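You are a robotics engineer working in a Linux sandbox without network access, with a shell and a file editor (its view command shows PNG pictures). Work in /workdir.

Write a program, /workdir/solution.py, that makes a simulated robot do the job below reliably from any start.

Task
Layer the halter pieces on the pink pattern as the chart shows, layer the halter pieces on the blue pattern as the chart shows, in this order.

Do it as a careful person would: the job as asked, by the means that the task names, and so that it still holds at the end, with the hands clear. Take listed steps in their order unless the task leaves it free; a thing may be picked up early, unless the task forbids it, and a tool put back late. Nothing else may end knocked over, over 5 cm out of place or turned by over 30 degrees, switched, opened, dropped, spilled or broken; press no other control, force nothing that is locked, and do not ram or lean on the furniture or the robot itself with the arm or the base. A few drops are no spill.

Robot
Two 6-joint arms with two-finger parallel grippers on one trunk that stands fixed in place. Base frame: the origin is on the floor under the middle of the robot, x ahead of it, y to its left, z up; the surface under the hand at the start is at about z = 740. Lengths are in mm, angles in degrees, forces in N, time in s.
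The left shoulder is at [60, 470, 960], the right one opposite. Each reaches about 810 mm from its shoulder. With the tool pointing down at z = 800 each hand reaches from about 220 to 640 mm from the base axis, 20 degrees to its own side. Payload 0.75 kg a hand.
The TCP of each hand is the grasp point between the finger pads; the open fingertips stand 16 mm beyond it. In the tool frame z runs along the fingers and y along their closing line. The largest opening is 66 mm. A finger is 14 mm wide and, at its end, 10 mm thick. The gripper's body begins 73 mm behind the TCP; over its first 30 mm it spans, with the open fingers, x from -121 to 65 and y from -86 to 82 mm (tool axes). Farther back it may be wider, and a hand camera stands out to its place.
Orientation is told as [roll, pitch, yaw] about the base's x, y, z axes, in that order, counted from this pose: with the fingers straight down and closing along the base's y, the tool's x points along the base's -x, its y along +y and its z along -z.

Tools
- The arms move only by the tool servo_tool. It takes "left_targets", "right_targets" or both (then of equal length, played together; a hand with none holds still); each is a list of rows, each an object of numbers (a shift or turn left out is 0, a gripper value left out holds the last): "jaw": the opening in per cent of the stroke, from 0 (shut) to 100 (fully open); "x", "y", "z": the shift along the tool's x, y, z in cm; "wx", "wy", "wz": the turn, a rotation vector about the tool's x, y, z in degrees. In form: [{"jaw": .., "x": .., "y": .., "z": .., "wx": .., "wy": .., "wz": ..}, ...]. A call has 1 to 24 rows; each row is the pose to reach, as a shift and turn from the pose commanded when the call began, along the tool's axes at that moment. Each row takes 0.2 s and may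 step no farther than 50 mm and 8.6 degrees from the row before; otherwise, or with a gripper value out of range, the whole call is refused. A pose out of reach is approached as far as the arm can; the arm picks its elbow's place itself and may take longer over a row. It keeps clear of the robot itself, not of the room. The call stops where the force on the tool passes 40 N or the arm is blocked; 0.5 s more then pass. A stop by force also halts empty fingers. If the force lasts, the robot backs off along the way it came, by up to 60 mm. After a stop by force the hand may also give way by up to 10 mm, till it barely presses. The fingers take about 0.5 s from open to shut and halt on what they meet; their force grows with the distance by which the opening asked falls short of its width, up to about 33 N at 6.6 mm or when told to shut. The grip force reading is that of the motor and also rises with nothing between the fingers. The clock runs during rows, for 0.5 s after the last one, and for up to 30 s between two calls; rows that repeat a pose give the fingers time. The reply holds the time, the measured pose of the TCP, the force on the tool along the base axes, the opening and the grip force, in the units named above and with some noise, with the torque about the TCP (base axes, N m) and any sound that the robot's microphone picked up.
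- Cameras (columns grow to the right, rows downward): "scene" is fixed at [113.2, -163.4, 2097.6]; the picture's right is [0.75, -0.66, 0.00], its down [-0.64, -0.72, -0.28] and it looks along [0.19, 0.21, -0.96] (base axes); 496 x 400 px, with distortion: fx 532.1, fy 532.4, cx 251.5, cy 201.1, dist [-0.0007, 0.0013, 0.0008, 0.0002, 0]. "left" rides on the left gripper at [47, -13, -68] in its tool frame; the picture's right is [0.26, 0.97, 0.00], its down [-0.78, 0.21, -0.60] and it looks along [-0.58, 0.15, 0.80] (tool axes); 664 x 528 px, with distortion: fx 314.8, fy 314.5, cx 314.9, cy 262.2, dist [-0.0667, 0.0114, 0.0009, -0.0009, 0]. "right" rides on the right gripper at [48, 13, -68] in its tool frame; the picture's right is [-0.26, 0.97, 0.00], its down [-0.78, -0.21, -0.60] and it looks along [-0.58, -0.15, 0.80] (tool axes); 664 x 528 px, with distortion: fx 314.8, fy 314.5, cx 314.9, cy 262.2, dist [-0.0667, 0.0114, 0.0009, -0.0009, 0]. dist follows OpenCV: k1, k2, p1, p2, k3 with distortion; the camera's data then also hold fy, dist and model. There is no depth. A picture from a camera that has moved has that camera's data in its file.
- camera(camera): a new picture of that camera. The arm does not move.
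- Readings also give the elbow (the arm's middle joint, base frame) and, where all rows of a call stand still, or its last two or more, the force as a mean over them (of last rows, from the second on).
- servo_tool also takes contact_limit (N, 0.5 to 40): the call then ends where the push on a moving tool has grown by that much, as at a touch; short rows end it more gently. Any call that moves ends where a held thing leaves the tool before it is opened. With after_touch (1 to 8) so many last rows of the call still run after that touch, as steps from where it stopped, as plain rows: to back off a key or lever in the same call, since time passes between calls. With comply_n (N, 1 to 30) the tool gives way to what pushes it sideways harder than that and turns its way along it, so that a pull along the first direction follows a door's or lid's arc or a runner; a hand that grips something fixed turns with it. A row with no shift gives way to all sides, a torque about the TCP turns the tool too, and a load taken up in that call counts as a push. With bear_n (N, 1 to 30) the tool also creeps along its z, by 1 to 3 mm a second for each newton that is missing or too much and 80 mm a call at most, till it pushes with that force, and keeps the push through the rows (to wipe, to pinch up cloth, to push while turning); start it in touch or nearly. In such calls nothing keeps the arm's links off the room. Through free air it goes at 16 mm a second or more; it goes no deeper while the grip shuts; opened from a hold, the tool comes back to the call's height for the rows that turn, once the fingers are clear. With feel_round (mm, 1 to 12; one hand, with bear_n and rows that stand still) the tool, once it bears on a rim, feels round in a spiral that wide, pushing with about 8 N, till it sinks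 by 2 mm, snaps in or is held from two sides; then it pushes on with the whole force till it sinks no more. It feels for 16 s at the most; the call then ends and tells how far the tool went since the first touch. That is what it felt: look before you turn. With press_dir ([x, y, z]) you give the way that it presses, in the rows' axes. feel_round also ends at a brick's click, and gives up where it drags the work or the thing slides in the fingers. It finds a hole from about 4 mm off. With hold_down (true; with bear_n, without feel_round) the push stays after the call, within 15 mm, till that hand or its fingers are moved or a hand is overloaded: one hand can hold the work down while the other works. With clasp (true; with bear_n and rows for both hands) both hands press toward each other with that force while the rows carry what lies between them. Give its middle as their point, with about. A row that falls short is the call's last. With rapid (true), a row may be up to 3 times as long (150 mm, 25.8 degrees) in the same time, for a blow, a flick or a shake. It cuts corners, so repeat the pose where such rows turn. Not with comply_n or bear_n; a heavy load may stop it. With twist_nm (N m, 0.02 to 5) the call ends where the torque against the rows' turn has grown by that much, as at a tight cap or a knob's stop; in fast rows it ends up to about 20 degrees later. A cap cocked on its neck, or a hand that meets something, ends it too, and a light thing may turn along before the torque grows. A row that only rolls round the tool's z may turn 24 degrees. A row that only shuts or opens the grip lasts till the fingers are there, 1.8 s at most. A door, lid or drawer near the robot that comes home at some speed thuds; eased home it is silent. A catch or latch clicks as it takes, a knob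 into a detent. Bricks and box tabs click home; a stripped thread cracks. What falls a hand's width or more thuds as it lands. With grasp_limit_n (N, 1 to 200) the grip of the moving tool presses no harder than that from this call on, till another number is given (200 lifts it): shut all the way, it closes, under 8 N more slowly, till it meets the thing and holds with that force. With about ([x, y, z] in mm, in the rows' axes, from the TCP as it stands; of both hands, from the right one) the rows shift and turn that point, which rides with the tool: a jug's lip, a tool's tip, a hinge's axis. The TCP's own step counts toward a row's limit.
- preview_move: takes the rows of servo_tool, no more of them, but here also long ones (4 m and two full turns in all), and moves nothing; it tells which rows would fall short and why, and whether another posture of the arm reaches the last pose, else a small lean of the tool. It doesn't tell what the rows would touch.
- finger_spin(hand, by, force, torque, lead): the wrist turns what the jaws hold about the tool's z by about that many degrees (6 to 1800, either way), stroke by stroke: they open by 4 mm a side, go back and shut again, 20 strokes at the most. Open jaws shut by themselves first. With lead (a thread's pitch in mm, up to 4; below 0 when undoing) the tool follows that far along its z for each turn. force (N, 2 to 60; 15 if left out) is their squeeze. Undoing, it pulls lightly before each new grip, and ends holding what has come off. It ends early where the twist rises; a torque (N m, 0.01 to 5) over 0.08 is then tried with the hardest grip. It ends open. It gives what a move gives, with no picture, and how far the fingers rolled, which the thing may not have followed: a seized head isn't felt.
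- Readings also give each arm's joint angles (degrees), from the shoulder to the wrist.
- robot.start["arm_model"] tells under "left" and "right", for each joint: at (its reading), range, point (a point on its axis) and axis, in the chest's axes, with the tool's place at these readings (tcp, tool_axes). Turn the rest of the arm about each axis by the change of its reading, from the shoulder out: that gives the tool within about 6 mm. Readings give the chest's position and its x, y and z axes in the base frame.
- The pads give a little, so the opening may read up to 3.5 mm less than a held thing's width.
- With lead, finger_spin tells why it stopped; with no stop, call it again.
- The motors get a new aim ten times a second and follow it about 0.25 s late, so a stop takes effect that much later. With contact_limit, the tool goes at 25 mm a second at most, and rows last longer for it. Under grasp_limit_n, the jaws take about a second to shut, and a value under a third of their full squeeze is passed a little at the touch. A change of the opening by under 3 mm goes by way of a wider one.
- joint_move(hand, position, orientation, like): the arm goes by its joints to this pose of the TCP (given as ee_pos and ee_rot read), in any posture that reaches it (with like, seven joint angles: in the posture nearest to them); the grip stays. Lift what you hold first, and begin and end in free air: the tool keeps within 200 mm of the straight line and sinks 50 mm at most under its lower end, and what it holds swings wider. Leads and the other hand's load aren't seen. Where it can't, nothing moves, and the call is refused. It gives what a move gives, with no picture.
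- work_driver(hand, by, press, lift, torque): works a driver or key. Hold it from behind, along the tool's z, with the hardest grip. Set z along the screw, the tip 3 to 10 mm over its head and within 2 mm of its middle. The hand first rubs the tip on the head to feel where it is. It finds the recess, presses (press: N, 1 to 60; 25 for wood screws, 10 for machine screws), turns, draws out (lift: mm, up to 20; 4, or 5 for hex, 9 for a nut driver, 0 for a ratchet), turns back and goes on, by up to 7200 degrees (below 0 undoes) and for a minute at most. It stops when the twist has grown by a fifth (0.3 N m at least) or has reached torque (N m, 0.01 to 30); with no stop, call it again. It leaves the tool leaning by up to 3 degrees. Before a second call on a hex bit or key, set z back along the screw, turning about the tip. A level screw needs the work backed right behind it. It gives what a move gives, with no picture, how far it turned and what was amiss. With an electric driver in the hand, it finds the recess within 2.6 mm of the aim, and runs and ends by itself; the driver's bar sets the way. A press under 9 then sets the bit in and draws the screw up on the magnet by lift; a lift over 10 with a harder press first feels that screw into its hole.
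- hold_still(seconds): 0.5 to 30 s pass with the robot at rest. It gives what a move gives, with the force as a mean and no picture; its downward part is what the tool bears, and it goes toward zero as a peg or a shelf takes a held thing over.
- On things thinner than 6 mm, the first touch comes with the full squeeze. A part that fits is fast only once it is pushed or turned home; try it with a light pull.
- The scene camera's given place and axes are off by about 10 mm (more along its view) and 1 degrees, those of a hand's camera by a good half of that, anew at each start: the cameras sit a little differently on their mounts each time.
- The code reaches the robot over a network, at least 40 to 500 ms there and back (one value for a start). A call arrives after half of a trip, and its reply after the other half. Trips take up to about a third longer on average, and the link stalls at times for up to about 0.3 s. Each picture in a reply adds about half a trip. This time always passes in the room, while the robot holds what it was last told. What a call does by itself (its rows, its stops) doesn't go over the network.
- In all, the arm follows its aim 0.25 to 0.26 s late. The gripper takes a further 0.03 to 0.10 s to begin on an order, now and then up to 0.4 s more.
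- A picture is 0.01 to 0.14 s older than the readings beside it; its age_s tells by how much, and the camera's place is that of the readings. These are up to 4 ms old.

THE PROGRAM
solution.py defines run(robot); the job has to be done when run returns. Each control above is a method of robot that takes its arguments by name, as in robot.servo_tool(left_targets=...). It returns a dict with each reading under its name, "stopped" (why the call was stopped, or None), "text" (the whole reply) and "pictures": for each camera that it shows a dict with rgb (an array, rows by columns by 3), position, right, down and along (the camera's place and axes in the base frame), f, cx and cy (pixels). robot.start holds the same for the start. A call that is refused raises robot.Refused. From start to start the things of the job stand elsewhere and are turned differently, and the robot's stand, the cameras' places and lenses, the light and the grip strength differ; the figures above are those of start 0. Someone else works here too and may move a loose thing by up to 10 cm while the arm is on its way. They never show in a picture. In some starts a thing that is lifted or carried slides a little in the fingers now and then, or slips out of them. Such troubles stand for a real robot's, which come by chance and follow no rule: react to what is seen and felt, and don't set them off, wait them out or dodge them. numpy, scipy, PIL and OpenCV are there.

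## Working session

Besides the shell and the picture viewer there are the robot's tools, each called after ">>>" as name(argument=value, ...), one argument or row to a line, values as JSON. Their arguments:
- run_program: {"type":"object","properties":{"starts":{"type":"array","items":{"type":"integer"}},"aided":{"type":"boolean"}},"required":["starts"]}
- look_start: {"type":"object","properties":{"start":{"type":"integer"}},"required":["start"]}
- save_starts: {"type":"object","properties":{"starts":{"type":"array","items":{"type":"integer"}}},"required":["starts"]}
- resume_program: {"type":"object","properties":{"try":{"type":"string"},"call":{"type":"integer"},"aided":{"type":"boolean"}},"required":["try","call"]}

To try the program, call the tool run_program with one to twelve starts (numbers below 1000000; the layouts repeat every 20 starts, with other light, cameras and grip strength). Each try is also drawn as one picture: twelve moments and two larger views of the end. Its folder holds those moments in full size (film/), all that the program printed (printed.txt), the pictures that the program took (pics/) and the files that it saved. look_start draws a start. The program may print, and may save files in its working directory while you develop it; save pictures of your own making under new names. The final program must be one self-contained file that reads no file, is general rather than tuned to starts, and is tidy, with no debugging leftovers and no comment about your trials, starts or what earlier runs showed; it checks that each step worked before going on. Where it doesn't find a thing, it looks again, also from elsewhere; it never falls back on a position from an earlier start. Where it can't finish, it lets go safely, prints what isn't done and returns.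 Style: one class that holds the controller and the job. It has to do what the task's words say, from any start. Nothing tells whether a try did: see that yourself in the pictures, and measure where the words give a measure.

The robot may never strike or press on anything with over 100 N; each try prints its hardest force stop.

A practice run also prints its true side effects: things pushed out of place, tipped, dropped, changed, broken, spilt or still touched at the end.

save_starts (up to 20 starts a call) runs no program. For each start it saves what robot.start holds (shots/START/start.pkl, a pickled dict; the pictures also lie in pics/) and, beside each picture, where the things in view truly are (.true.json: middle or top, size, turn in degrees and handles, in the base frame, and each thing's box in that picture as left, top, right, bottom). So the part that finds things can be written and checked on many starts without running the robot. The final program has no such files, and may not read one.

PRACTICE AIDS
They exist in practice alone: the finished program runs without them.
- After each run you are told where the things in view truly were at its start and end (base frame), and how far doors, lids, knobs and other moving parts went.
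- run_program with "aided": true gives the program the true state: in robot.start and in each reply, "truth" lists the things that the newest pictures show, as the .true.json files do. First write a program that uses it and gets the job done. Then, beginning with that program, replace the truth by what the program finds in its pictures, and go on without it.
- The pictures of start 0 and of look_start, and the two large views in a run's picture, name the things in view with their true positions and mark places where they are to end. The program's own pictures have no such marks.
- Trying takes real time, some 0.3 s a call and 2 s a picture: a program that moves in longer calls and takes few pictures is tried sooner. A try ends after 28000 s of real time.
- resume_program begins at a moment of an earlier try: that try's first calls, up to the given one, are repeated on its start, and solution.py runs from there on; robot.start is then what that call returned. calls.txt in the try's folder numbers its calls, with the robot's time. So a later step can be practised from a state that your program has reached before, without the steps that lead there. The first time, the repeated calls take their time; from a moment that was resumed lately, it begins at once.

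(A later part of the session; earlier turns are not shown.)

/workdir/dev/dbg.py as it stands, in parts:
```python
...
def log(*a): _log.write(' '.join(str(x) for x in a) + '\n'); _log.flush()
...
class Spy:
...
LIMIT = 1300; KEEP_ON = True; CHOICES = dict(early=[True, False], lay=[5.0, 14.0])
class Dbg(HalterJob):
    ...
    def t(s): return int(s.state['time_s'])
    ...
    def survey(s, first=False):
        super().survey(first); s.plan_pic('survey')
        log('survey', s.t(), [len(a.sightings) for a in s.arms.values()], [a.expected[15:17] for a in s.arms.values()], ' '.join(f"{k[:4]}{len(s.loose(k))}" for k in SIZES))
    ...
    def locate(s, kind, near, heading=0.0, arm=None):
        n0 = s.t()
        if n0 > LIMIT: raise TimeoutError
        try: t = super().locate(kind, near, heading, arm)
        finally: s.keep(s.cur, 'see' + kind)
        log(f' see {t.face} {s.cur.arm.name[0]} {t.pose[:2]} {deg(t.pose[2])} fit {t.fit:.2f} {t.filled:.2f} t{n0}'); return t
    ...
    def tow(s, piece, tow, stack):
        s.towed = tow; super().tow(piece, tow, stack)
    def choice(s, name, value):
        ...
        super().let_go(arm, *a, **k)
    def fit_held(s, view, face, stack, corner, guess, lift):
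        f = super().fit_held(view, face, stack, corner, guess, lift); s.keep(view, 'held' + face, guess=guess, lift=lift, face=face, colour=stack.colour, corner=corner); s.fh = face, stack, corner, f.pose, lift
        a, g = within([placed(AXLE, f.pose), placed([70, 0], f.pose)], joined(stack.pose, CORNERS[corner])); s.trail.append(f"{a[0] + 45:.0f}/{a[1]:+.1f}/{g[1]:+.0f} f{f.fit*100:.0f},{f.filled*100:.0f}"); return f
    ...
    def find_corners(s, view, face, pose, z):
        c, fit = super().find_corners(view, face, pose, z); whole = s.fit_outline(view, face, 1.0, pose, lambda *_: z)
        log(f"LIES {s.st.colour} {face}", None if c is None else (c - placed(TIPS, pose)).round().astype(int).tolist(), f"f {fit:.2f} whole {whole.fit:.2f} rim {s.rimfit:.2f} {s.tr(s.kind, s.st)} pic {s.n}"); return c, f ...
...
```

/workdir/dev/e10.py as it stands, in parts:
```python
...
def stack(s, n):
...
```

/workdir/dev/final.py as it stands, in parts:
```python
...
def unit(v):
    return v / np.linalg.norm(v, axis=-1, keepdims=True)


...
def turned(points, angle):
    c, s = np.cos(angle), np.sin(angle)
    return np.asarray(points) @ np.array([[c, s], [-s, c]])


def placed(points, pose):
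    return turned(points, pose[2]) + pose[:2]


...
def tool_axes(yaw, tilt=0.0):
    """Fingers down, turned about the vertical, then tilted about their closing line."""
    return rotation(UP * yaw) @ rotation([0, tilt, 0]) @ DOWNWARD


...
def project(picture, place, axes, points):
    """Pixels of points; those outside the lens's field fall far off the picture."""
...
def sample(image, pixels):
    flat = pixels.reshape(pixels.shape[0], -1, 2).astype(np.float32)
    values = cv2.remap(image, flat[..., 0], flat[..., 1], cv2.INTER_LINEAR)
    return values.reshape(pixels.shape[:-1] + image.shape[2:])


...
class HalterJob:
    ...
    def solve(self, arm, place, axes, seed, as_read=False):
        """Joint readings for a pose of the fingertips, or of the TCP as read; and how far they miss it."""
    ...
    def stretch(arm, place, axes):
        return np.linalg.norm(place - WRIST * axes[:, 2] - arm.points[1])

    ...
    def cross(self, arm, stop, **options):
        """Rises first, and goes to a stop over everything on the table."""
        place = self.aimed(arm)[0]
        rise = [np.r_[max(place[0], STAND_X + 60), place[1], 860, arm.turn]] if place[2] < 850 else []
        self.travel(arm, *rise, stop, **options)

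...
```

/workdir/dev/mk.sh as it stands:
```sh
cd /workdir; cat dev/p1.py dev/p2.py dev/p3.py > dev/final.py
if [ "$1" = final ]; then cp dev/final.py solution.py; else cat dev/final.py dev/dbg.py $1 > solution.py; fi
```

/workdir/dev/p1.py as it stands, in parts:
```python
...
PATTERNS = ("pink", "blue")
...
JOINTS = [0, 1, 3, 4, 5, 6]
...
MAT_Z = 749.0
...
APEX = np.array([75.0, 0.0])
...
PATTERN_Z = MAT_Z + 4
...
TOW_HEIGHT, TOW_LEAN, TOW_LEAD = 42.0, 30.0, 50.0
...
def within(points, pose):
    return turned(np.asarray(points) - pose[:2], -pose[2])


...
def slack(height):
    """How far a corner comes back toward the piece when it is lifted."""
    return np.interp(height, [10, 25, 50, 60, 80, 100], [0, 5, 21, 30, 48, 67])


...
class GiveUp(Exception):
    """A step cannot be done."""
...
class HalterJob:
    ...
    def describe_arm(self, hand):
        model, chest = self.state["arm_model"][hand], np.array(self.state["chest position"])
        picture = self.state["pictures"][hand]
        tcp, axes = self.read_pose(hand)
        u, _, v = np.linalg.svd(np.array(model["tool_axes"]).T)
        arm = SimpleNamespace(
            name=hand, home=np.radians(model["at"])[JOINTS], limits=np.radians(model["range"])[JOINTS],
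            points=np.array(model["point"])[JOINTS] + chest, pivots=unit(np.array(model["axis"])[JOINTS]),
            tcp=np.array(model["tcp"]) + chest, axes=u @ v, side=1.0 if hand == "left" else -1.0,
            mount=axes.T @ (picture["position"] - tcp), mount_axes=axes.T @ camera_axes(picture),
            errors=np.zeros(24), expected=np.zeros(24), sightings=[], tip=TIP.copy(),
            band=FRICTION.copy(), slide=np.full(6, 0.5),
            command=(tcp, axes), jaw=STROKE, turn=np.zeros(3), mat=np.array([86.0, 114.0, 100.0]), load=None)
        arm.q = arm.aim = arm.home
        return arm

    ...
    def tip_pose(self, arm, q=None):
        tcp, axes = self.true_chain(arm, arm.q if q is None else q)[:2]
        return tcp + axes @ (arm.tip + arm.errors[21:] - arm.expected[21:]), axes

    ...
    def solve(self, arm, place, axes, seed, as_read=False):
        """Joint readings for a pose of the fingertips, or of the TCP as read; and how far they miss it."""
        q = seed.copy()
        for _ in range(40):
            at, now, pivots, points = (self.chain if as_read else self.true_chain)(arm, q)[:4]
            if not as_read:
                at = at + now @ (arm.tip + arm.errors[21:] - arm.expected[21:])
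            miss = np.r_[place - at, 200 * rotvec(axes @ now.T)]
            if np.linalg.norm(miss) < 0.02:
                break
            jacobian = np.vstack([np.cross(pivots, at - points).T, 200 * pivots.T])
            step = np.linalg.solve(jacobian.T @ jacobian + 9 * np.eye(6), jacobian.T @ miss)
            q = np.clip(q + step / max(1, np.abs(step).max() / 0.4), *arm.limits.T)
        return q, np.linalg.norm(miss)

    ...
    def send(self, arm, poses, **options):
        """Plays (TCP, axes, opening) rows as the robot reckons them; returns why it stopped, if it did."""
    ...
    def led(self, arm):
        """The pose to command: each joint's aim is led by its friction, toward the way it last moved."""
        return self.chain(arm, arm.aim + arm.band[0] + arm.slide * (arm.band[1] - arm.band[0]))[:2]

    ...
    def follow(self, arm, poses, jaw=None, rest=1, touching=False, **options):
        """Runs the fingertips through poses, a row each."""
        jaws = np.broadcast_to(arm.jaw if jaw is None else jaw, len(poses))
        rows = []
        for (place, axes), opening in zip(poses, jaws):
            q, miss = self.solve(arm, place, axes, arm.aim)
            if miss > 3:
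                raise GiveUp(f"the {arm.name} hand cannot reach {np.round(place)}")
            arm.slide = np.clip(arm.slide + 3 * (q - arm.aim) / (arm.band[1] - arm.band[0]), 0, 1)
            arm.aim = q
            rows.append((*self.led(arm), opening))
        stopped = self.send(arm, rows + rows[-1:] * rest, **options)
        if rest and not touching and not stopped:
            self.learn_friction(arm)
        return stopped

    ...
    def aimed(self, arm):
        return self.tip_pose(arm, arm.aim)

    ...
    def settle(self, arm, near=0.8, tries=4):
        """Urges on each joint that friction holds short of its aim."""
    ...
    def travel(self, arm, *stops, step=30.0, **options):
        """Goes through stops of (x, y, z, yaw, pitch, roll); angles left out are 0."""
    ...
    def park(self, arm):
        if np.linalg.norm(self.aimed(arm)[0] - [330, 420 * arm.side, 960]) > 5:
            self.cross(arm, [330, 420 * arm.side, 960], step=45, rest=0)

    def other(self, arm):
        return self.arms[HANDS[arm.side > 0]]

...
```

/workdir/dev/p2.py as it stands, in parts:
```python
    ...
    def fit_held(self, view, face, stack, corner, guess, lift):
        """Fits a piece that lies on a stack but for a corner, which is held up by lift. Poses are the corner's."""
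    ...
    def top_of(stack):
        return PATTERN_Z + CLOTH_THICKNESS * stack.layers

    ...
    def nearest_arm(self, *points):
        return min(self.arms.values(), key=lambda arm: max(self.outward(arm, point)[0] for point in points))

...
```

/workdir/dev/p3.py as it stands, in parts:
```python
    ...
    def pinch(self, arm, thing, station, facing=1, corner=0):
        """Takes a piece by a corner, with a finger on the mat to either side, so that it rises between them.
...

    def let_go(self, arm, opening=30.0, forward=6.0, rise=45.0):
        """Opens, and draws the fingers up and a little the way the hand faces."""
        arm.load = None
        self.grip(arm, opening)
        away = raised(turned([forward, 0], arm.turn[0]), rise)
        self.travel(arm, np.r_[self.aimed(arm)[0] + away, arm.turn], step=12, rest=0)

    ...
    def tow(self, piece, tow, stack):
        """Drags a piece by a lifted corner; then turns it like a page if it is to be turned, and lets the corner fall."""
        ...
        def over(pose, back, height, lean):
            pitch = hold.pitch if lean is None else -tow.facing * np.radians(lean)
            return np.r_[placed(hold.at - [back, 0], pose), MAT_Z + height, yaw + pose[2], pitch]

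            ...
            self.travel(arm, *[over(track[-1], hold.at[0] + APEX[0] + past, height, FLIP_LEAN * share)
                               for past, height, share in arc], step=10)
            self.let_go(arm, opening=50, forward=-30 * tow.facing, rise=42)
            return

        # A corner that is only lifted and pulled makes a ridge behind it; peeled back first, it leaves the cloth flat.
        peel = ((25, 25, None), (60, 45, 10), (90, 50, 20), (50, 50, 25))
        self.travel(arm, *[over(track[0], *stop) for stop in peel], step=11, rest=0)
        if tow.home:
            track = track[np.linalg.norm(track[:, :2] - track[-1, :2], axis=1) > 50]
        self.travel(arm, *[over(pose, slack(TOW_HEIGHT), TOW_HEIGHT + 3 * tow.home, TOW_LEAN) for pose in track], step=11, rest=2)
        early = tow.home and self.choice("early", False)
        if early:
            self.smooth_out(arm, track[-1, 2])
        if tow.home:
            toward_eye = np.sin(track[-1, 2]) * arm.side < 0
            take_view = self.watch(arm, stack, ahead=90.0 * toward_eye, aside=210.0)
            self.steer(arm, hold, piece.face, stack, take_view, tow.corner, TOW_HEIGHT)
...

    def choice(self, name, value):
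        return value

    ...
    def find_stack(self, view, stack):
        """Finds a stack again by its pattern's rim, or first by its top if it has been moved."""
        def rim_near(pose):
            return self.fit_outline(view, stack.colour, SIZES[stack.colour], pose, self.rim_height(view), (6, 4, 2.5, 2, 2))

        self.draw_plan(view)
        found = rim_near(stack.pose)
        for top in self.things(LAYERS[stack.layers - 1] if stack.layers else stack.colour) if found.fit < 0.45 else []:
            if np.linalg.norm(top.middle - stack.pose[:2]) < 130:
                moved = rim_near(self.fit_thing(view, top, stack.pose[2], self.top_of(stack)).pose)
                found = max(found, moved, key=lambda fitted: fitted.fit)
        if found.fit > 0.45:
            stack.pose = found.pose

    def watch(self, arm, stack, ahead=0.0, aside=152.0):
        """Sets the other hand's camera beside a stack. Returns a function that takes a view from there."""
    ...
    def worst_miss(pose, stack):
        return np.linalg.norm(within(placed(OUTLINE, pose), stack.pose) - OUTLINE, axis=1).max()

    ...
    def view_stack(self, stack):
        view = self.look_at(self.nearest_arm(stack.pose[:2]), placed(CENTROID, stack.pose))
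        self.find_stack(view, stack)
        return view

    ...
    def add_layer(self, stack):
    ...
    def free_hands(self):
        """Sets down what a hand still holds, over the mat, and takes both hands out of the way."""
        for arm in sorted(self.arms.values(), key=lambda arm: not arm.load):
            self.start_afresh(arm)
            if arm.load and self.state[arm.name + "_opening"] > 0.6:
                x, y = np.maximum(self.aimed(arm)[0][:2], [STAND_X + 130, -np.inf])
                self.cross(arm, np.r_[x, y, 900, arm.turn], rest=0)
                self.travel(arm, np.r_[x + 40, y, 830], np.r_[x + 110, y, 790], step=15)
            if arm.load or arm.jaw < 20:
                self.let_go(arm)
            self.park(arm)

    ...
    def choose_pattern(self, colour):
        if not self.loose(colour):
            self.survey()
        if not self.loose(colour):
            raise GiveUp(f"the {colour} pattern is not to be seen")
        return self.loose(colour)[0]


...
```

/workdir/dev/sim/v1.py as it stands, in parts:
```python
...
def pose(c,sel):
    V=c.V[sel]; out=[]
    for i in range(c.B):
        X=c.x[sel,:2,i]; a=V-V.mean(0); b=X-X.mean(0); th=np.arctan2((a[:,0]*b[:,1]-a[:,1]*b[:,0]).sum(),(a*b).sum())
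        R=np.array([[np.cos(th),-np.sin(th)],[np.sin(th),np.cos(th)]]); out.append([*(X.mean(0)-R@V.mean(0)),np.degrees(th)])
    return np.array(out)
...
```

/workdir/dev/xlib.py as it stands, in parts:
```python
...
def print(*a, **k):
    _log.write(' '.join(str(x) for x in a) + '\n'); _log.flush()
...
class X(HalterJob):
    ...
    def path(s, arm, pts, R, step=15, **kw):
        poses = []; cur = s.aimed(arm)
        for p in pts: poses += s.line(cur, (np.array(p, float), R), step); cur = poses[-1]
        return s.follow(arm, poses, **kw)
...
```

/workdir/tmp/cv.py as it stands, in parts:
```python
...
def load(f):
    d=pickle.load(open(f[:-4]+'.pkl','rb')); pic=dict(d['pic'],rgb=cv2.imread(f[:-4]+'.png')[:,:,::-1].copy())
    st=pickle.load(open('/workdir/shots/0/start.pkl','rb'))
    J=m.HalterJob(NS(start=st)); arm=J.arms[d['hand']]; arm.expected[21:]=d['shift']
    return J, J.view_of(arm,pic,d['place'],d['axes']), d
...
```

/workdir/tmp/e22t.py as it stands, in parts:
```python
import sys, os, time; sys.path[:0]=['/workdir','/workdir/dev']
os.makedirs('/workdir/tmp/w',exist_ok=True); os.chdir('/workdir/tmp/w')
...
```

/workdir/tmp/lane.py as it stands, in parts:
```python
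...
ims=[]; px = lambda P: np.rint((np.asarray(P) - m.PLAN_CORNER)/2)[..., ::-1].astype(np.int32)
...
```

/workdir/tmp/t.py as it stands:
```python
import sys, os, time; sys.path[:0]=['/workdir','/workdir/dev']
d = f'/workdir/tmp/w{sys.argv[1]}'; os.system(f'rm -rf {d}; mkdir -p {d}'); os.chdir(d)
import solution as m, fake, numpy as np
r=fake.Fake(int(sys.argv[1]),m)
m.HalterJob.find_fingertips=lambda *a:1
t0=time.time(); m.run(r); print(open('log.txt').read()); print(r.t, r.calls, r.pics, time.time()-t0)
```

View /workdir/tmp/a.png

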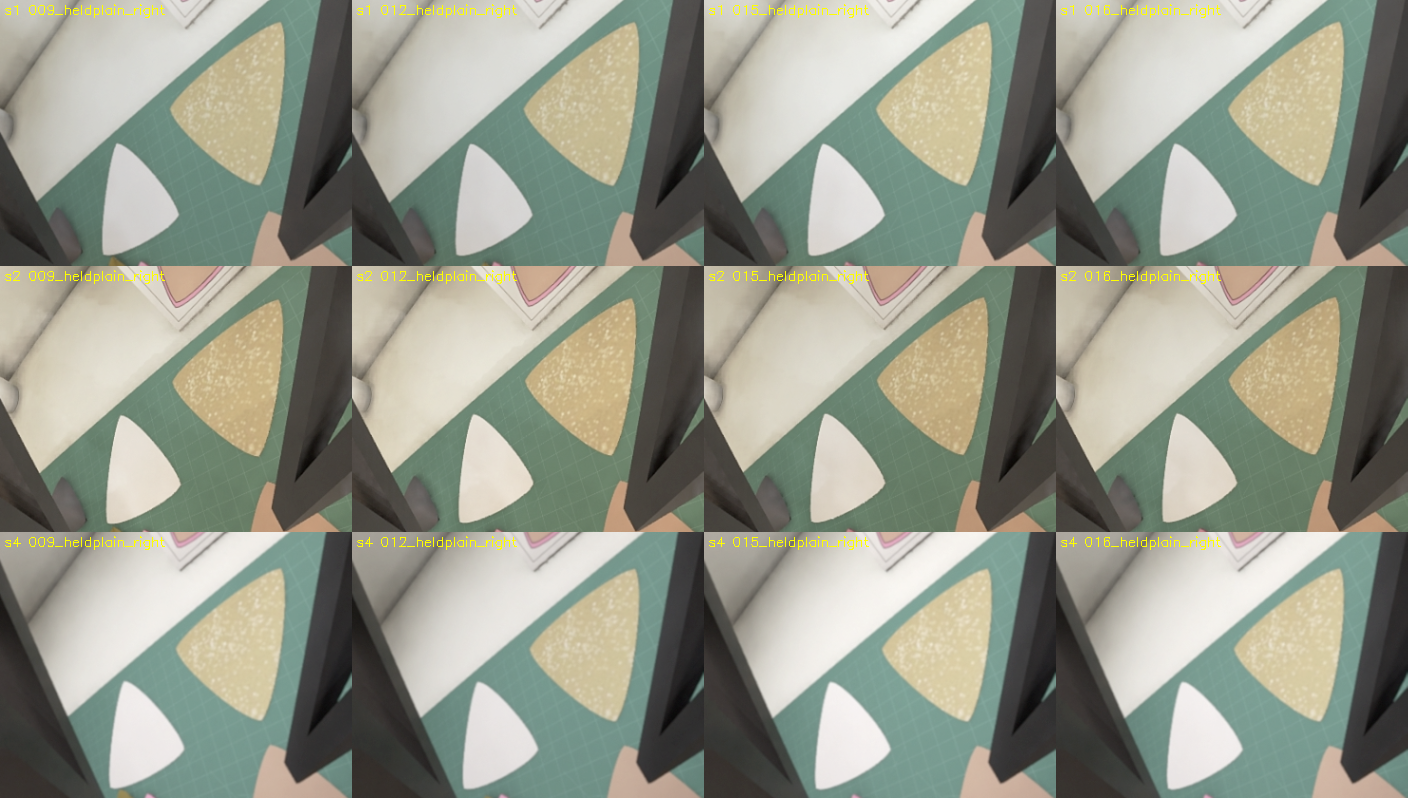

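```bash
cd /workdir && cat > dev/aim.py <<'EOF'
# aim.py out cols size files... : views re-aimed at the nearest-to-use stack (upright, 260 mm wide)
import sys, pickle, cv2, numpy as np; sys.path[:0]=['/workdir/dev']
import final as m
out, cols, size = sys.argv[1], int(sys.argv[2]), int(sys.argv[3]); ims=[]
for f in sys.argv[4:]:
    d=pickle.load(open(f[:-4]+'.pkl','rb')); img=cv2.imread(f[:-4]+'.png'); st=d['stacks']
    k=d.get('colour') or ('pink' if st['pink']['layers']<4 else 'blue'); c=np.r_[m.placed([-8,0],st[k]['pose']),762]
    if 'centre' in d: c=np.r_[d['centre'],762]
    a=m.unit(c-d['place']); r=m.unit(np.cross(a,[0,0,1.] if a[2]>-0.9 else [1.,0,0])); dn=np.cross(a,r); g=np.linspace(-115,115,size)
    P=c+g[None,:,None]*r+g[int(size*.1):int(size*.9),None,None]*dn
    im=m.sample(img,m.project(d['pic'],d['place'],d['axes'],P)); im=(255*(im/255.)**0.8).astype(np.uint8)
    for p in m.placed(m.TIPS,st[k]['pose']):
        v=np.r_[p,754]-d['place']; v=v/(v@a)*np.linalg.norm(c-d['place']); cv2.drawMarker(im,(int((v@r+115)/230*size),int((v@dn+115)/230*size-size*.1)),(255,0,0),cv2.MARKER_CROSS,5)
    cv2.putText(im,f.split('/')[-2][4:].replace('start','s')+' '+f.split('/')[-1][2:14],(4,14),0,0.45,(0,255,255),1); ims.append(im)
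while len(ims)%cols: ims.append(ims[0]*0)
cv2.imwrite(out,np.vstack([np.hstack(ims[i:i+cols]) for i in range(0,len(ims),cols)]))
EOF
F=""; for s in 1 2 4; do for k in 009 012 015 016 017; do F="$F $(ls runs/031_start$s/x_${k}_*.png)"; done; done; python dev/aim.py tmp/a.png 5 300 $F
```

```text
(no output)
```

View /workdir/tmp/a.png

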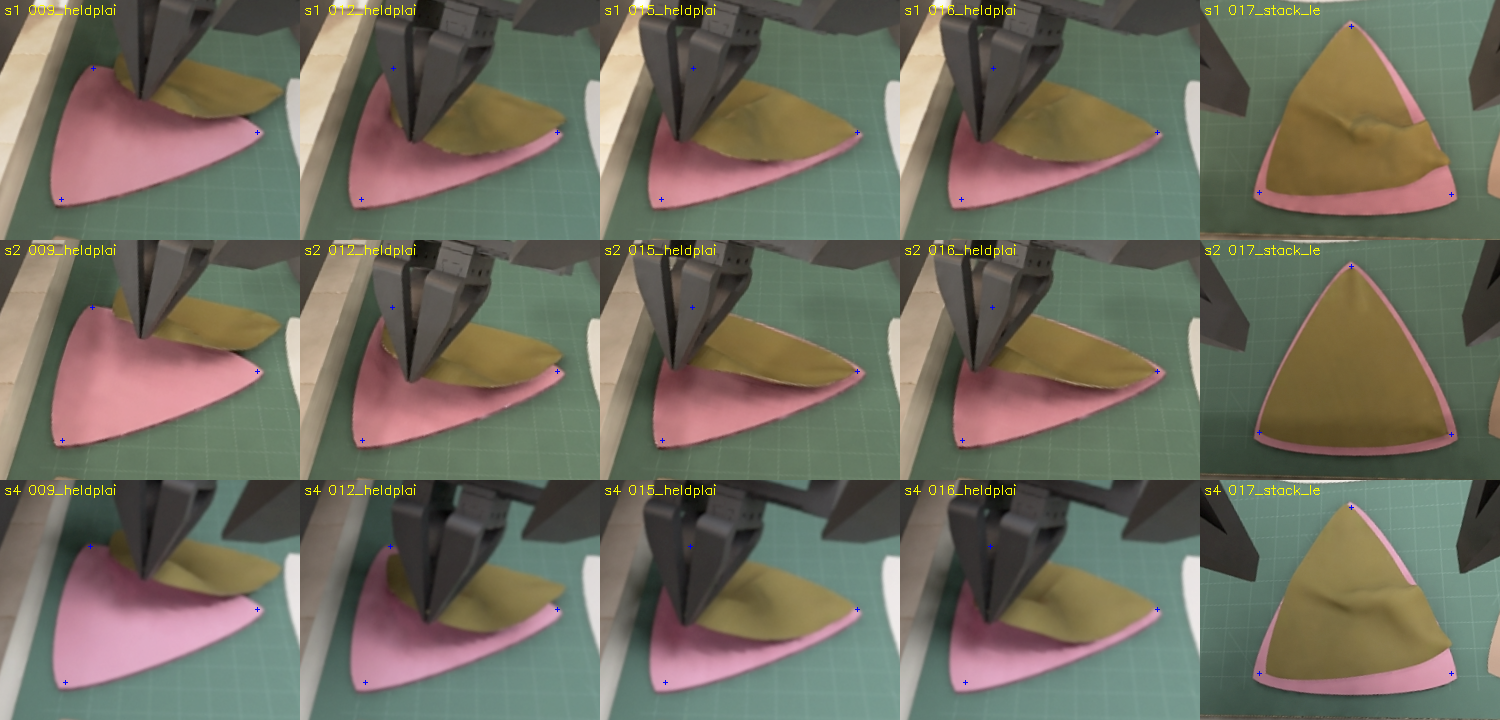

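```bash
cd /workdir && sh dev/mk.sh && cat > tmp/hd.py <<'EOF'
import sys, glob; sys.path[:0]=['/workdir/tmp','/workdir/dev']
from cv import *
for s in sys.argv[2:]:
    rows={}
    for f in sorted(glob.glob(f'runs/{sys.argv[1]}_start{s}/x_*heldplain*.png')):
        J,view,d=load(f); st=NS(**d['stacks'][d['colour']]); g=d['guess']
        fd=J.fit_held(view,'plain',st,d['corner'],g,d['lift'])
        tip=m.placed([68-m.slack(d['lift']),0],g); e=m.within(tip,fd.pose)-[68-m.slack(d['lift']),0]
        rows.setdefault(d['colour'],[]).append(f"{e[0]:+.0f}/{e[1]:+.0f}f{fd.fit*100:.0f}")
    for k,v in rows.items(): print(s,k,*v[:-1])
EOF
python tmp/hd.py 031 0 1 2 3 4 12 15 16; F=""; for s in 0 1 2 3; do G=$(ls runs/031_start$s/x_*heldplain*.png | tail -8); F="$F $(echo $G | cut -d' ' -f1,8)"; done;  for s in 12 15; do G=$(ls runs/031_start$s/x_*heldplain*.png | head -7); F="$F $(echo $G | cut -d' ' -f1,7)"; done; python dev/aim.py tmp/a.png 6 260 $F
```

```text
0 pink -1/-3f37 -3/-3f40 -6/-7f32 -4/-3f45 -1/-1f42 -2/-2f43 -1/-2f43
0 blue -5/-1f45 -1/+2f39 -3/+5f32 -2/+9f28 -3/+4f38 -0/+6f40 +0/+7f42
1 pink -4/-2f39 -2/+2f41 -1/+6f34 -1/+9f33 +0/+6f41 +1/+6f42 +1/+6f42
1 blue -1/+0f74 +6/+2f64 +10/+1f35 +10/-3f33 +8/-1f28 +8/+1f28 +8/+2f27
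2 pink -5/-8f37 -1/-1f41 +0/+0f23 -1/-2f34 -5/-7f35 -6/-7f37 -7/-6f36
2 blue -5/-3f46 +0/-1f41 +1/+7f34 +4/+22f36 +6/+14f35 +5/+12f41 +6/+13f42
3 pink -4/-0f40 -1/-1f36 +0/+6f21 -0/+5f29 -10/-5f34 -11/-1f40 -12/+0f36
3 blue -0/-7f45 +1/-3f51 +1/-2f53 -2/+2f61 -2/+10f46 -2/+16f48
4 pink -3/+0f32 -3/-1f39 -5/+5f36 -5/+9f28 -0/+6f35 +0/+7f39 +0/+7f42
12 pink -2/-5f32 -0/-0f40 +0/+2f30 +2/+10f37 +4/+5f45 +5/+7f44 +4/+7f45
15 pink +0/-8f16 -2/-7f36 -4/-9f35 -6/-3f28 -3/-7f40 -4/-6f42
16 pink -6/-2f29 -10/+3f38 -2/+10f28 -4/+16f22 -9/+2f26 -15/-4f31 +2/+22f5 +11/+28f17
```

View /workdir/tmp/a.png

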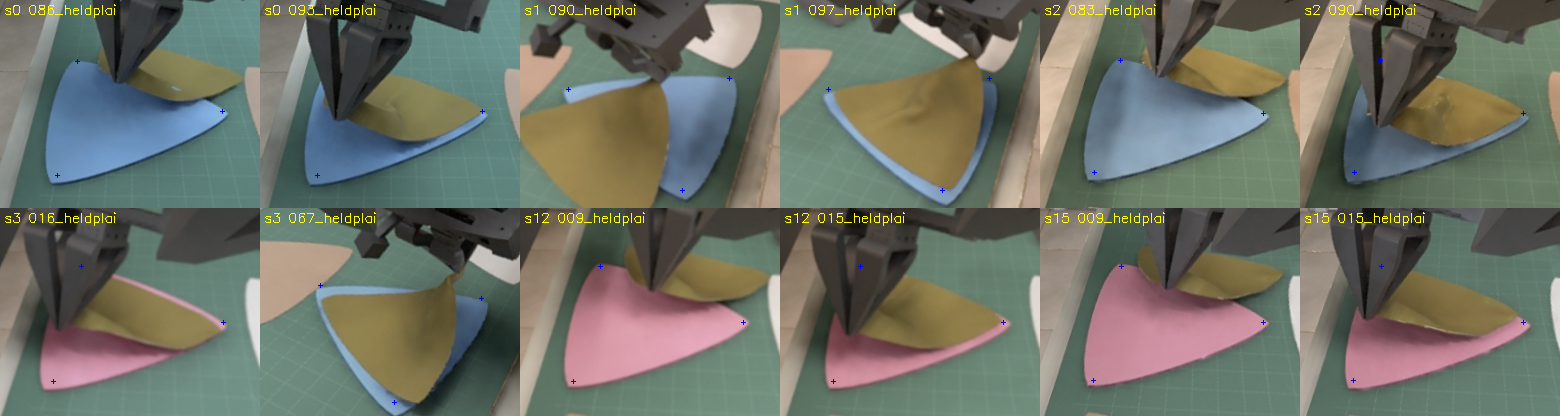

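```bash
cd /workdir && cat > tmp/k.py <<'EOF'
import sys, pickle, numpy as np; sys.path[:0]=['/workdir/dev']
import final as m
from types import SimpleNamespace as NS
np.set_printoptions(precision=1, suppress=True, linewidth=170)
J=m.HalterJob(NS(start=pickle.load(open('/workdir/shots/0/start.pkl','rb')))); a=J.arms['right']
print(np.degrees(a.limits).T); print(a.points)
for r in range(250,700,50):
    out=[]
    for z in (760,794,850):
        p=np.r_[a.points[1,:2]+m.turned([r,0],0.8),z]; q=a.home; best=None
        for lean in range(-40,60):
            ax=m.tool_axes(0.8,np.radians(lean)); q2,miss=J.solve(a,p,ax,q)
            if miss<0.5 and J.stretch(a,p,ax)<m.REACH: best=lean,np.degrees(q2[4]).round(),round(J.stretch(a,p,ax)); q=q2
        out.append(best)
    print(r,out)
EOF
python tmp/k.py
```

```text
[[-175. -104.    2. -175. -105. -175.]
 [ 175.   70.  178.  175.  126.  175.]]
[[  60.  -470.2  911.8]
 [  60.  -470.2  959.9]
 [ 180.5 -298.8 1182.7]
 [ 293.9 -137.3 1215.1]
 [ 350.7  -56.6 1231.4]
 [ 349.7  -57.7 1126.6]]
250 [(59, np.float64(94.0), 444), (59, np.float64(98.0), 439), (59, np.float64(104.0), 435)]
300 [(59, np.float64(103.0), 493), (59, np.float64(106.0), 488), (59, np.float64(112.0), 485)]
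350 [(59, np.float64(113.0), 542), (59, np.float64(116.0), 538), (59, np.float64(121.0), 535)]
400 [(53, np.float64(119.0), 577), (56, np.float64(125.0), 581), (52, np.float64(125.0), 571)]
450 [(37, np.float64(108.0), 581), (38, np.float64(113.0), 583), (36, np.float64(116.0), 581)]
500 [(22, np.float64(96.0), 581), (22, np.float64(100.0), 582), (20, np.float64(104.0), 581)]
550 [(8, np.float64(84.0), 580), (8, np.float64(88.0), 582), (6, np.float64(91.0), 582)]
600 [(-5, np.float64(71.0), 581), (-6, np.float64(73.0), 579), (-8, np.float64(76.0), 579)]
650 [(-19, np.float64(56.0), 580), (-19, np.float64(60.0), 581), (-21, np.float64(62.0), 580)]
```

```bash
cd /workdir && grep -h "steer\|choice lay" runs/031_start2/log.txt | sed -n 2,6p | cut -c1-200; G=$(ls runs/031_start2/x_*heldmesh*.png); F=$(echo $G | cut -d' ' -f1,3,4,7,8,13,14,16,19,25); G=$(ls runs/031_start2/x_*heldlining*.png | tail -14);  python dev/aim.py tmp/a.png 6 260 $F runs/031_start2/x_048*.png $(echo $G | cut -d' ' -f1,2,3,4,5,6,7)
```

```text
  choice lay 14.0
  steer -51/+5.4/+4 f22,76 | -27/+3.7/-9 f36,47 | -15/+2.1/-14 f50,65 | -11/-1.4/-20 f47,66 | -6/-7.0/+4 f55,74 | 1/-8.2/-1 f61,89 | 1/-8.1/+0 f59,83
  steer -58/-1.6/+10 f34,89 | -19/-1.4/+3 f56,80 | -10/-4.8/+8 f55,77 | -4/-6.2/-2 f52,83 | -1/-6.8/+1 f51,81 | 0/-6.8/+1 f56,85
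  steer -56/-3.9/+17 f11,61 | -31/+3.7/+22 f15,50 | -20/+6.5/+24 f30,30 | -1/+1.2/-26 f29,44 | -3/+4.2/+1 f39,39 | -3/+3.8/+6 f54,55
  steer -54/+1.0/+3 f1,48 | -34/+0.6/+15 f11,32 | -21/+8.6/+17 f23,16 | -2/+4.6/-26 f14,19 | 0/-0.5/-3 f23,11 | 3/-2.1/-4 f21,13
```

View /workdir/tmp/a.png

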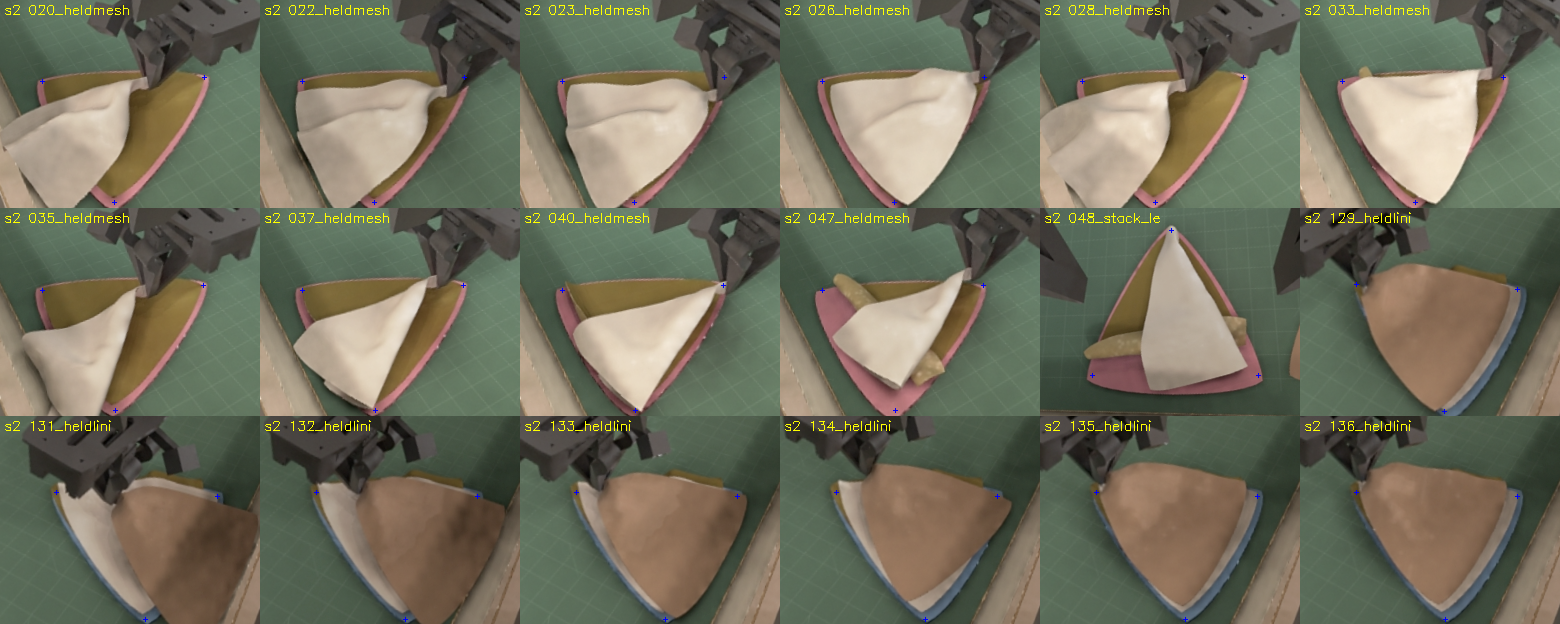

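```bash
cd /workdir && cat > tmp/ls.py <<'EOF'
import sys,re
for s in sys.argv[2:]:
    cur=None
    for l in open(f'runs/{sys.argv[1]}_start{s}/log.txt'):
        if l.startswith(' see '): kind=l.split()[1]; cur=[] if kind in('mesh','lining') else None; done=False
        if cur is None: continue
        if 'pinch' in l: pin=re.sub(r'\s+',' ',l[7:]).split(' h ')[0]+' p'+l.split('pitch ')[1].split('.')[0]
        if 'choice' in l: ch=l.split()[-1][:-2]
        if 'steer' in l:
            p=l.strip()[6:].split(' | '); cur.append(p[0].split()[0].rsplit('/',1)[0]+'>'+p[-1].replace(' ',''))
        if l.startswith('LIES') and not done:
            done=True; print(s,kind[:4],pin,ch,' '.join(cur),'=>',re.sub(' ','',l.split(' f ')[0].split(None,3)[3]),l.split('top ')[1][:3])
EOF
python tmp/ls.py 031 0 1 2 3 4 15
```

```text
0 mesh  l [-8.1 3.9] p0 14 -48/-1.7>2/+2.1/+1f67,98 -51/-3.2>0/-0.2/-1f73,98 => [[3,3],[2,4],[0,1]] 763
0 lini  l [-5.1 3.2] p0 14 -49/-5.5>-7/+1.5/-0f20,59 -48/-1.3>-2/-3.0/-1f61,100 -55/-4.2>-3/-7.4/-0f53,84 -45/-8.2>-2/-3.5/-1f59,83 => [[-3,1],[3,0],[1,-6]] 773
0 mesh  r [-7. -0.2] p0 14 -47/-0.4>-1/-1.3/+1f62,100 => [[3,-5],[1,-1],[2,-4]] 761
0 lini  r [-4.1 -1.4] p-36 5 -51/-2.7>-1/+0.3/-1f70,100 => [[2,-3],[5,0],[2,-5]] 762
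1 mesh  l [-5.9 1. ] p-6 14 -44/-7.7>-2/+0.6/+5f59,85 -43/+1.1>-1/+2.9/+1f64,98 -45/+3.1>4/+1.3/-2f77,99 -49/-1.0>-1/+0.1/+0f57,90 => [[1,-7],[6,3],[-3,2]] 762
1 lini  l [-8.3 1.8] p-12 5 -57/-3.8>-3/-0.9/-2f74,91 -51/+1.5>-1/+4.0/-1f74,96 -51/-7.2>-3/-0.8/-1f78,100 => [[3,3],[0,4],[-1,0]] 762
1 mesh  r [-7.2 -3.9] p0 14 -51/+5.3>0/+1.6/-1f62,100 => [[2,-5],[3,1],[0,-2]] 762
1 lini  r [-6.3 -4.2] p0 14 -39/+1.6>-1/+0.1/+1f65,100 => [[-1,-2],[1,0],[0,-2]] 762
2 mesh  l [-8. -1.1] p0 14 -51/+5.4>1/-8.1/+0f59,83 -58/-1.6>0/-6.8/+1f56,85 -56/-3.9>-3/+3.8/+6f54,55 -54/+1.0>3/-2.1/-4f21,13 => [[8,0],[-9,-54],[8,10]] 773
2 lini  l [-6.5 1.9] p0 5 -47/+6.1>-1/+1.3/-0f58,77 -47/+7.1>-2/+1.8/+0f49,96 -50/+7.3>-1/+2.7/+1f63,89 => [[-6,-2],[0,-3],[-2,-1]] 770
2 mesh  r [-7.9 -0.5] p0 5 -54/+6.4>-3/+0.8/-2f66,91 -52/+4.0>1/+2.3/+1f73,99 => [[2,-4],[5,-1],[4,-2]] 767
2 lini  r [-4.5 -1.6] p-30 14 -55/+3.3>-1/+3.8/-4f52,95 -52/+0.6>5/+5.0/+9f40,98 -51/-0.1>5/-1.3/+5f32,52 -51/+3.1>11/-4.3/-8f66,100 => [[7,-7],[14,-2],[8,-2]] 767
3 mesh  l [-7. 4.5] p-6 14 -47/+5.2>-0/+1.1/-1f75,98 => [[2,3],[3,6],[0,5]] 761
3 lini  l [-6.5 1.2] p-12 14 -51/-9.1>-2/-2.6/+0f66,97 -48/-4.4>-1/-0.7/+0f83,96 => [[-1,-5],[-3,-4],[1,-5]] 762
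3 mesh  r [-8.7 -1.6] p0 5 -49/-5.2>-2/-2.6/+1f86,95 -47/-4.4>-0/-4.0/-1f81,99 -45/-2.7>0/-3.4/+1f78,98 -44/-3.7>-1/-2.1/+0f74,98 => [[-3,0],[-3,1],[-2,-1]] 764
3 lini  r [-8.8 -1.7] p0 5 -44/-5.1>0/+1.2/+2f88,97 => [[1,-1],[1,-3],[3,-4]] 763
4 mesh  l [-5. 3.9] p-6 5 -49/-1.8>-1/+0.8/-0f85,94 => [[1,4],[2,5],[0,4]] 761
4 lini  l [-5. 3.] p-12 14 -39/-5.3>-6/-3.6/+10f30,53 -50/+0.2>1/-2.2/+4f67,84 -53/-1.7>0/-3.7/+3f73,82 -53/-6.3>-1/-0.9/-0f74,90 => [[-1,-3],[-1,-3],[-1,-3]] 763
15 mesh  l [-10.3 1.4] p-6 14 -39/-2.9>-1/-0.1/+1f70,98 => [[-1,0],[1,4],[-2,3]] 762
15 lini  l [-6.4 0.4] p0 14 -51/-2.1>1/-1.0/+2f65,98 -43/+2.6>2/+1.4/+0f68,100 => [[-2,-4],[-1,-5],[-3,-4]] 764
```

```bash
cd /workdir && cat > dev/ed.py <<'EOF'
class F:
    def __init__(s, name): s.name = '/workdir/dev/' + name; s.t = open(s.name).read()
    def sub(s, a, b):
        assert s.t.count(a) == 1, (s.t.count(a), a); s.t = s.t.replace(a, b); return s
    def cut(s, start, end, new=''):
        i = s.t.index(start); j = s.t.index(end, i); s.t = s.t[:i] + new + s.t[j:]; return s
    def save(s): open(s.name, 'w').write(s.t)
EOF
python - <<'EOF'
import sys; sys.path.insert(0,'/workdir/dev')
from ed import F
p=F('p1.py')
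p.sub('''limits=np.radians(model["range"])[JOINTS],''','''limits=np.radians(model["range"] + np.array([2, -2]))[JOINTS],''')
p.sub('''            if np.linalg.norm(miss) < 0.02:
''','''            roll = miss[3:] @ pivots[5]
            if not as_read and abs(q[5]) >= arm.limits[5, 1] and 0 < roll * np.sign(q[5]) < 100:
                miss[3:] -= roll * pivots[5]  # the last joint is at its stop, and the hand stays a little askew
            if np.linalg.norm(miss) < 0.02:
''')
p.sub('''            q = np.clip(q + step / max(1, np.abs(step).max() / 0.4), *arm.limits.T)
''','''            q = q + step / max(1, np.abs(step).max() / 0.4)
            q = q if as_read else np.clip(q, *arm.limits.T)
''')
p.cut('''        jaws = np.broadcast_to''','''        stopped = self.send(arm, rows + rows''','''        aims, rows = [arm.aim], []
        for place, axes in poses:
            q, miss = self.solve(arm, place, axes, aims[-1])
            if miss > 3:
                raise GiveUp(f"the {arm.name} hand cannot reach {np.round(place)}")
            aims.append(q)
        for q in aims[1:]:
            arm.slide = np.clip(arm.slide + 3 * (q - arm.aim) / (arm.band[1] - arm.band[0]), 0, 1)
            arm.aim = q
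            rows.append((*self.led(arm), arm.jaw if jaw is None else jaw))
''')
p.save()
p=F('p3.py')
p.sub('''        if found.fit > 0.45:
            stack.pose''','''        if found.fit > 0.45 and self.worst_miss(found.pose, stack) > 5:
            stack.pose''')
p.cut('''        if tow.home:
            track = track[np''','''    def choice''','''        height, lift = self.choice("height", TOW_HEIGHT), 3 * tow.home
        self.travel(arm, *[over(pose, slack(height), height + lift, TOW_LEAN) for pose in track[::2]], step=11, rest=2)
        self.peek(arm, tow, hold, stack)
        peel = ((45, 60), (self.choice("depth", 85), 56), (45, 55), (slack(TOW_HEIGHT) + 3, TOW_HEIGHT))
        self.travel(arm, *[over(track[-1], back, z + lift, TOW_LEAN) for back, z in peel], step=10, rest=2)
        self.settle(arm)
        self.peek(arm, tow, hold, stack)
        self.let_go(arm, opening=16, forward=0)

    def peek(self, *_):
        pass

''')
p.sub('''            if arm.load and self.state[arm.name + "_opening"] > 0.6:
''','''            if arm.load and self.state[arm.name + "_opening"] > 0.6 and self.aimed(arm)[0][2] > MAT_Z + 75:
''')
p.save()
d=F('dbg.py')
d.cut('    def let_go','    def fit_held','''    tv = None
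    def peek(s, arm, tow, hold, stack):
        if not tow.home: return
        if s.tv is None: s.tv = s.watch(arm, stack, ahead=90.0 * (np.sin(tow.track[-1, 2]) * arm.side < 0), aside=210.0)
        goal, tip = tow.track[-1], s.tip_pose(arm)[0]; lift = tip[2] - s.top_of(stack); s.trail = []
        f = s.fit_held(s.tv(), 'plain', stack, tow.corner, goal, lift)
        log('  peek', *s.trail, 'hand', within(tip[:2], f.pose) - [hold.at[0] - slack(lift), 0], f'lean {np.degrees(np.arccos(-s.tip_pose(arm)[1][2, 2])):.0f} pic {s.n}')
''')
d.sub("s.towed = tow; super()","s.towed = tow; s.tv = None; super()")
d.save()
EOF
cat > dev/e26.py <<'EOF'


class Ex(Dbg):
    def discard(s, kind, near, to):
        piece = s.locate(kind, near); arm = s.nearest_arm(placed(APEX, piece.pose), to); s.park(s.other(arm))
        s.pinch(arm, piece, 8.0); p = s.aimed(arm)[0]
        s.travel(arm, np.r_[p[0] - 60, p[1], 920], np.r_[to[0] - 60, to[1], 920], np.r_[to[0] + 40, to[1], 790], step=35, rest=0); s.let_go(arm)
    def true_up(s, kind, stack):
        s.kind, s.st = kind, stack; s.find_corners(s.view_stack(stack), 'plain', stack.pose, PATTERN_Z + 1.4); return True
    def run(s):
        s.survey(first=True)
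        for colour in PATTERNS: s.stacks[colour] = SimpleNamespace(colour=colour, pose=s.locate(colour, s.choose_pattern(colour).middle).pose, layers=0)
        pink, blue = s.stacks.values()
        s.add_layer(pink)
        s.discard('lining', (pink.pose + blue.pose)[:2] / 2 - [17, 0], blue.pose[:2] - [17, 165])
        s.add_layer(blue)
CHOICES = dict(height=[42., 56.], depth=[120, 145]); LIMIT = 480
def run(robot):
    try: Ex(Spy(robot)).run()
    except TimeoutError: pass
    except Exception: log(traceback.format_exc()[-700:])
EOF
sh dev/mk.sh dev/e26.py; OMP_NUM_THREADS=1 timeout 560 python tmp/t.py 4 2>&1 | cut -c1-160 | tail -22
```

```text
  tow home l corner -1 facing 1 bend -45.3 cost 40 to [311.4 142.5] -0.1
  pinch l [-7.4 -0.3] h -0.0 pitch 0.0 skew 0.0 o 1.5 lands 1 stops 0
  choice height 42.0
  peek -0/-0.5/+2 f66,99 hand [-5.9 -4. ] lean 30 pic 9
  choice depth 120
  peek 5/-3.1/+3 f76,97 hand [-8.4 -2.1] lean 30 pic 10
LIES pink plain [[-6, 6], [-6, -2], [1, 1]] f 0.98 whole 0.65 rim 0.73 true [-3.  2.] top 750 pic 11
 see lining r [311.7 -29.8] 0.0 fit 0.99 1.00 t146
  pinch r [-9.1 -1.5] h -0.0 pitch 0.0 skew 0.0 o 1.5 lands 1 stops 0
 see glitter r [487.6 -30.1] 180.0 fit 0.99 1.00 t175
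  tow flip r corner 0 facing -1 bend 60.0 cost 171 to [352.  -62.7] 60.0
  pinch r [-5.7  1.7] h -0.0 pitch 0.0 skew -0.0 o 1.5 lands 1 stops 0
 see plain r [357.5 -72.5] 57.8 fit 0.98 1.00 t212
  tow home r corner -1 facing 1 bend -57.8 cost 276 to [ 311.4 -202.5] -0.0
  pinch r [-6.7 -0.9] h -0.0 pitch 0.0 skew 0.0 o 1.5 lands 1 stops 0
  choice height 56.0
  peek -2/-4.4/-3 f68,70 hand [1.6 3.2] lean 30 pic 18
  choice depth 120
  peek -2/-4.4/-3 f68,70 hand [-1.4  3.2] lean 30 pic 19
LIES blue plain [[-4, 3], [-2, -1], [0, 2]] f 0.99 whole 0.65 rim 0.88 true [-2.  1.] top 750 pic 20

261.59999999999667 124 31 45.44509959220886
```

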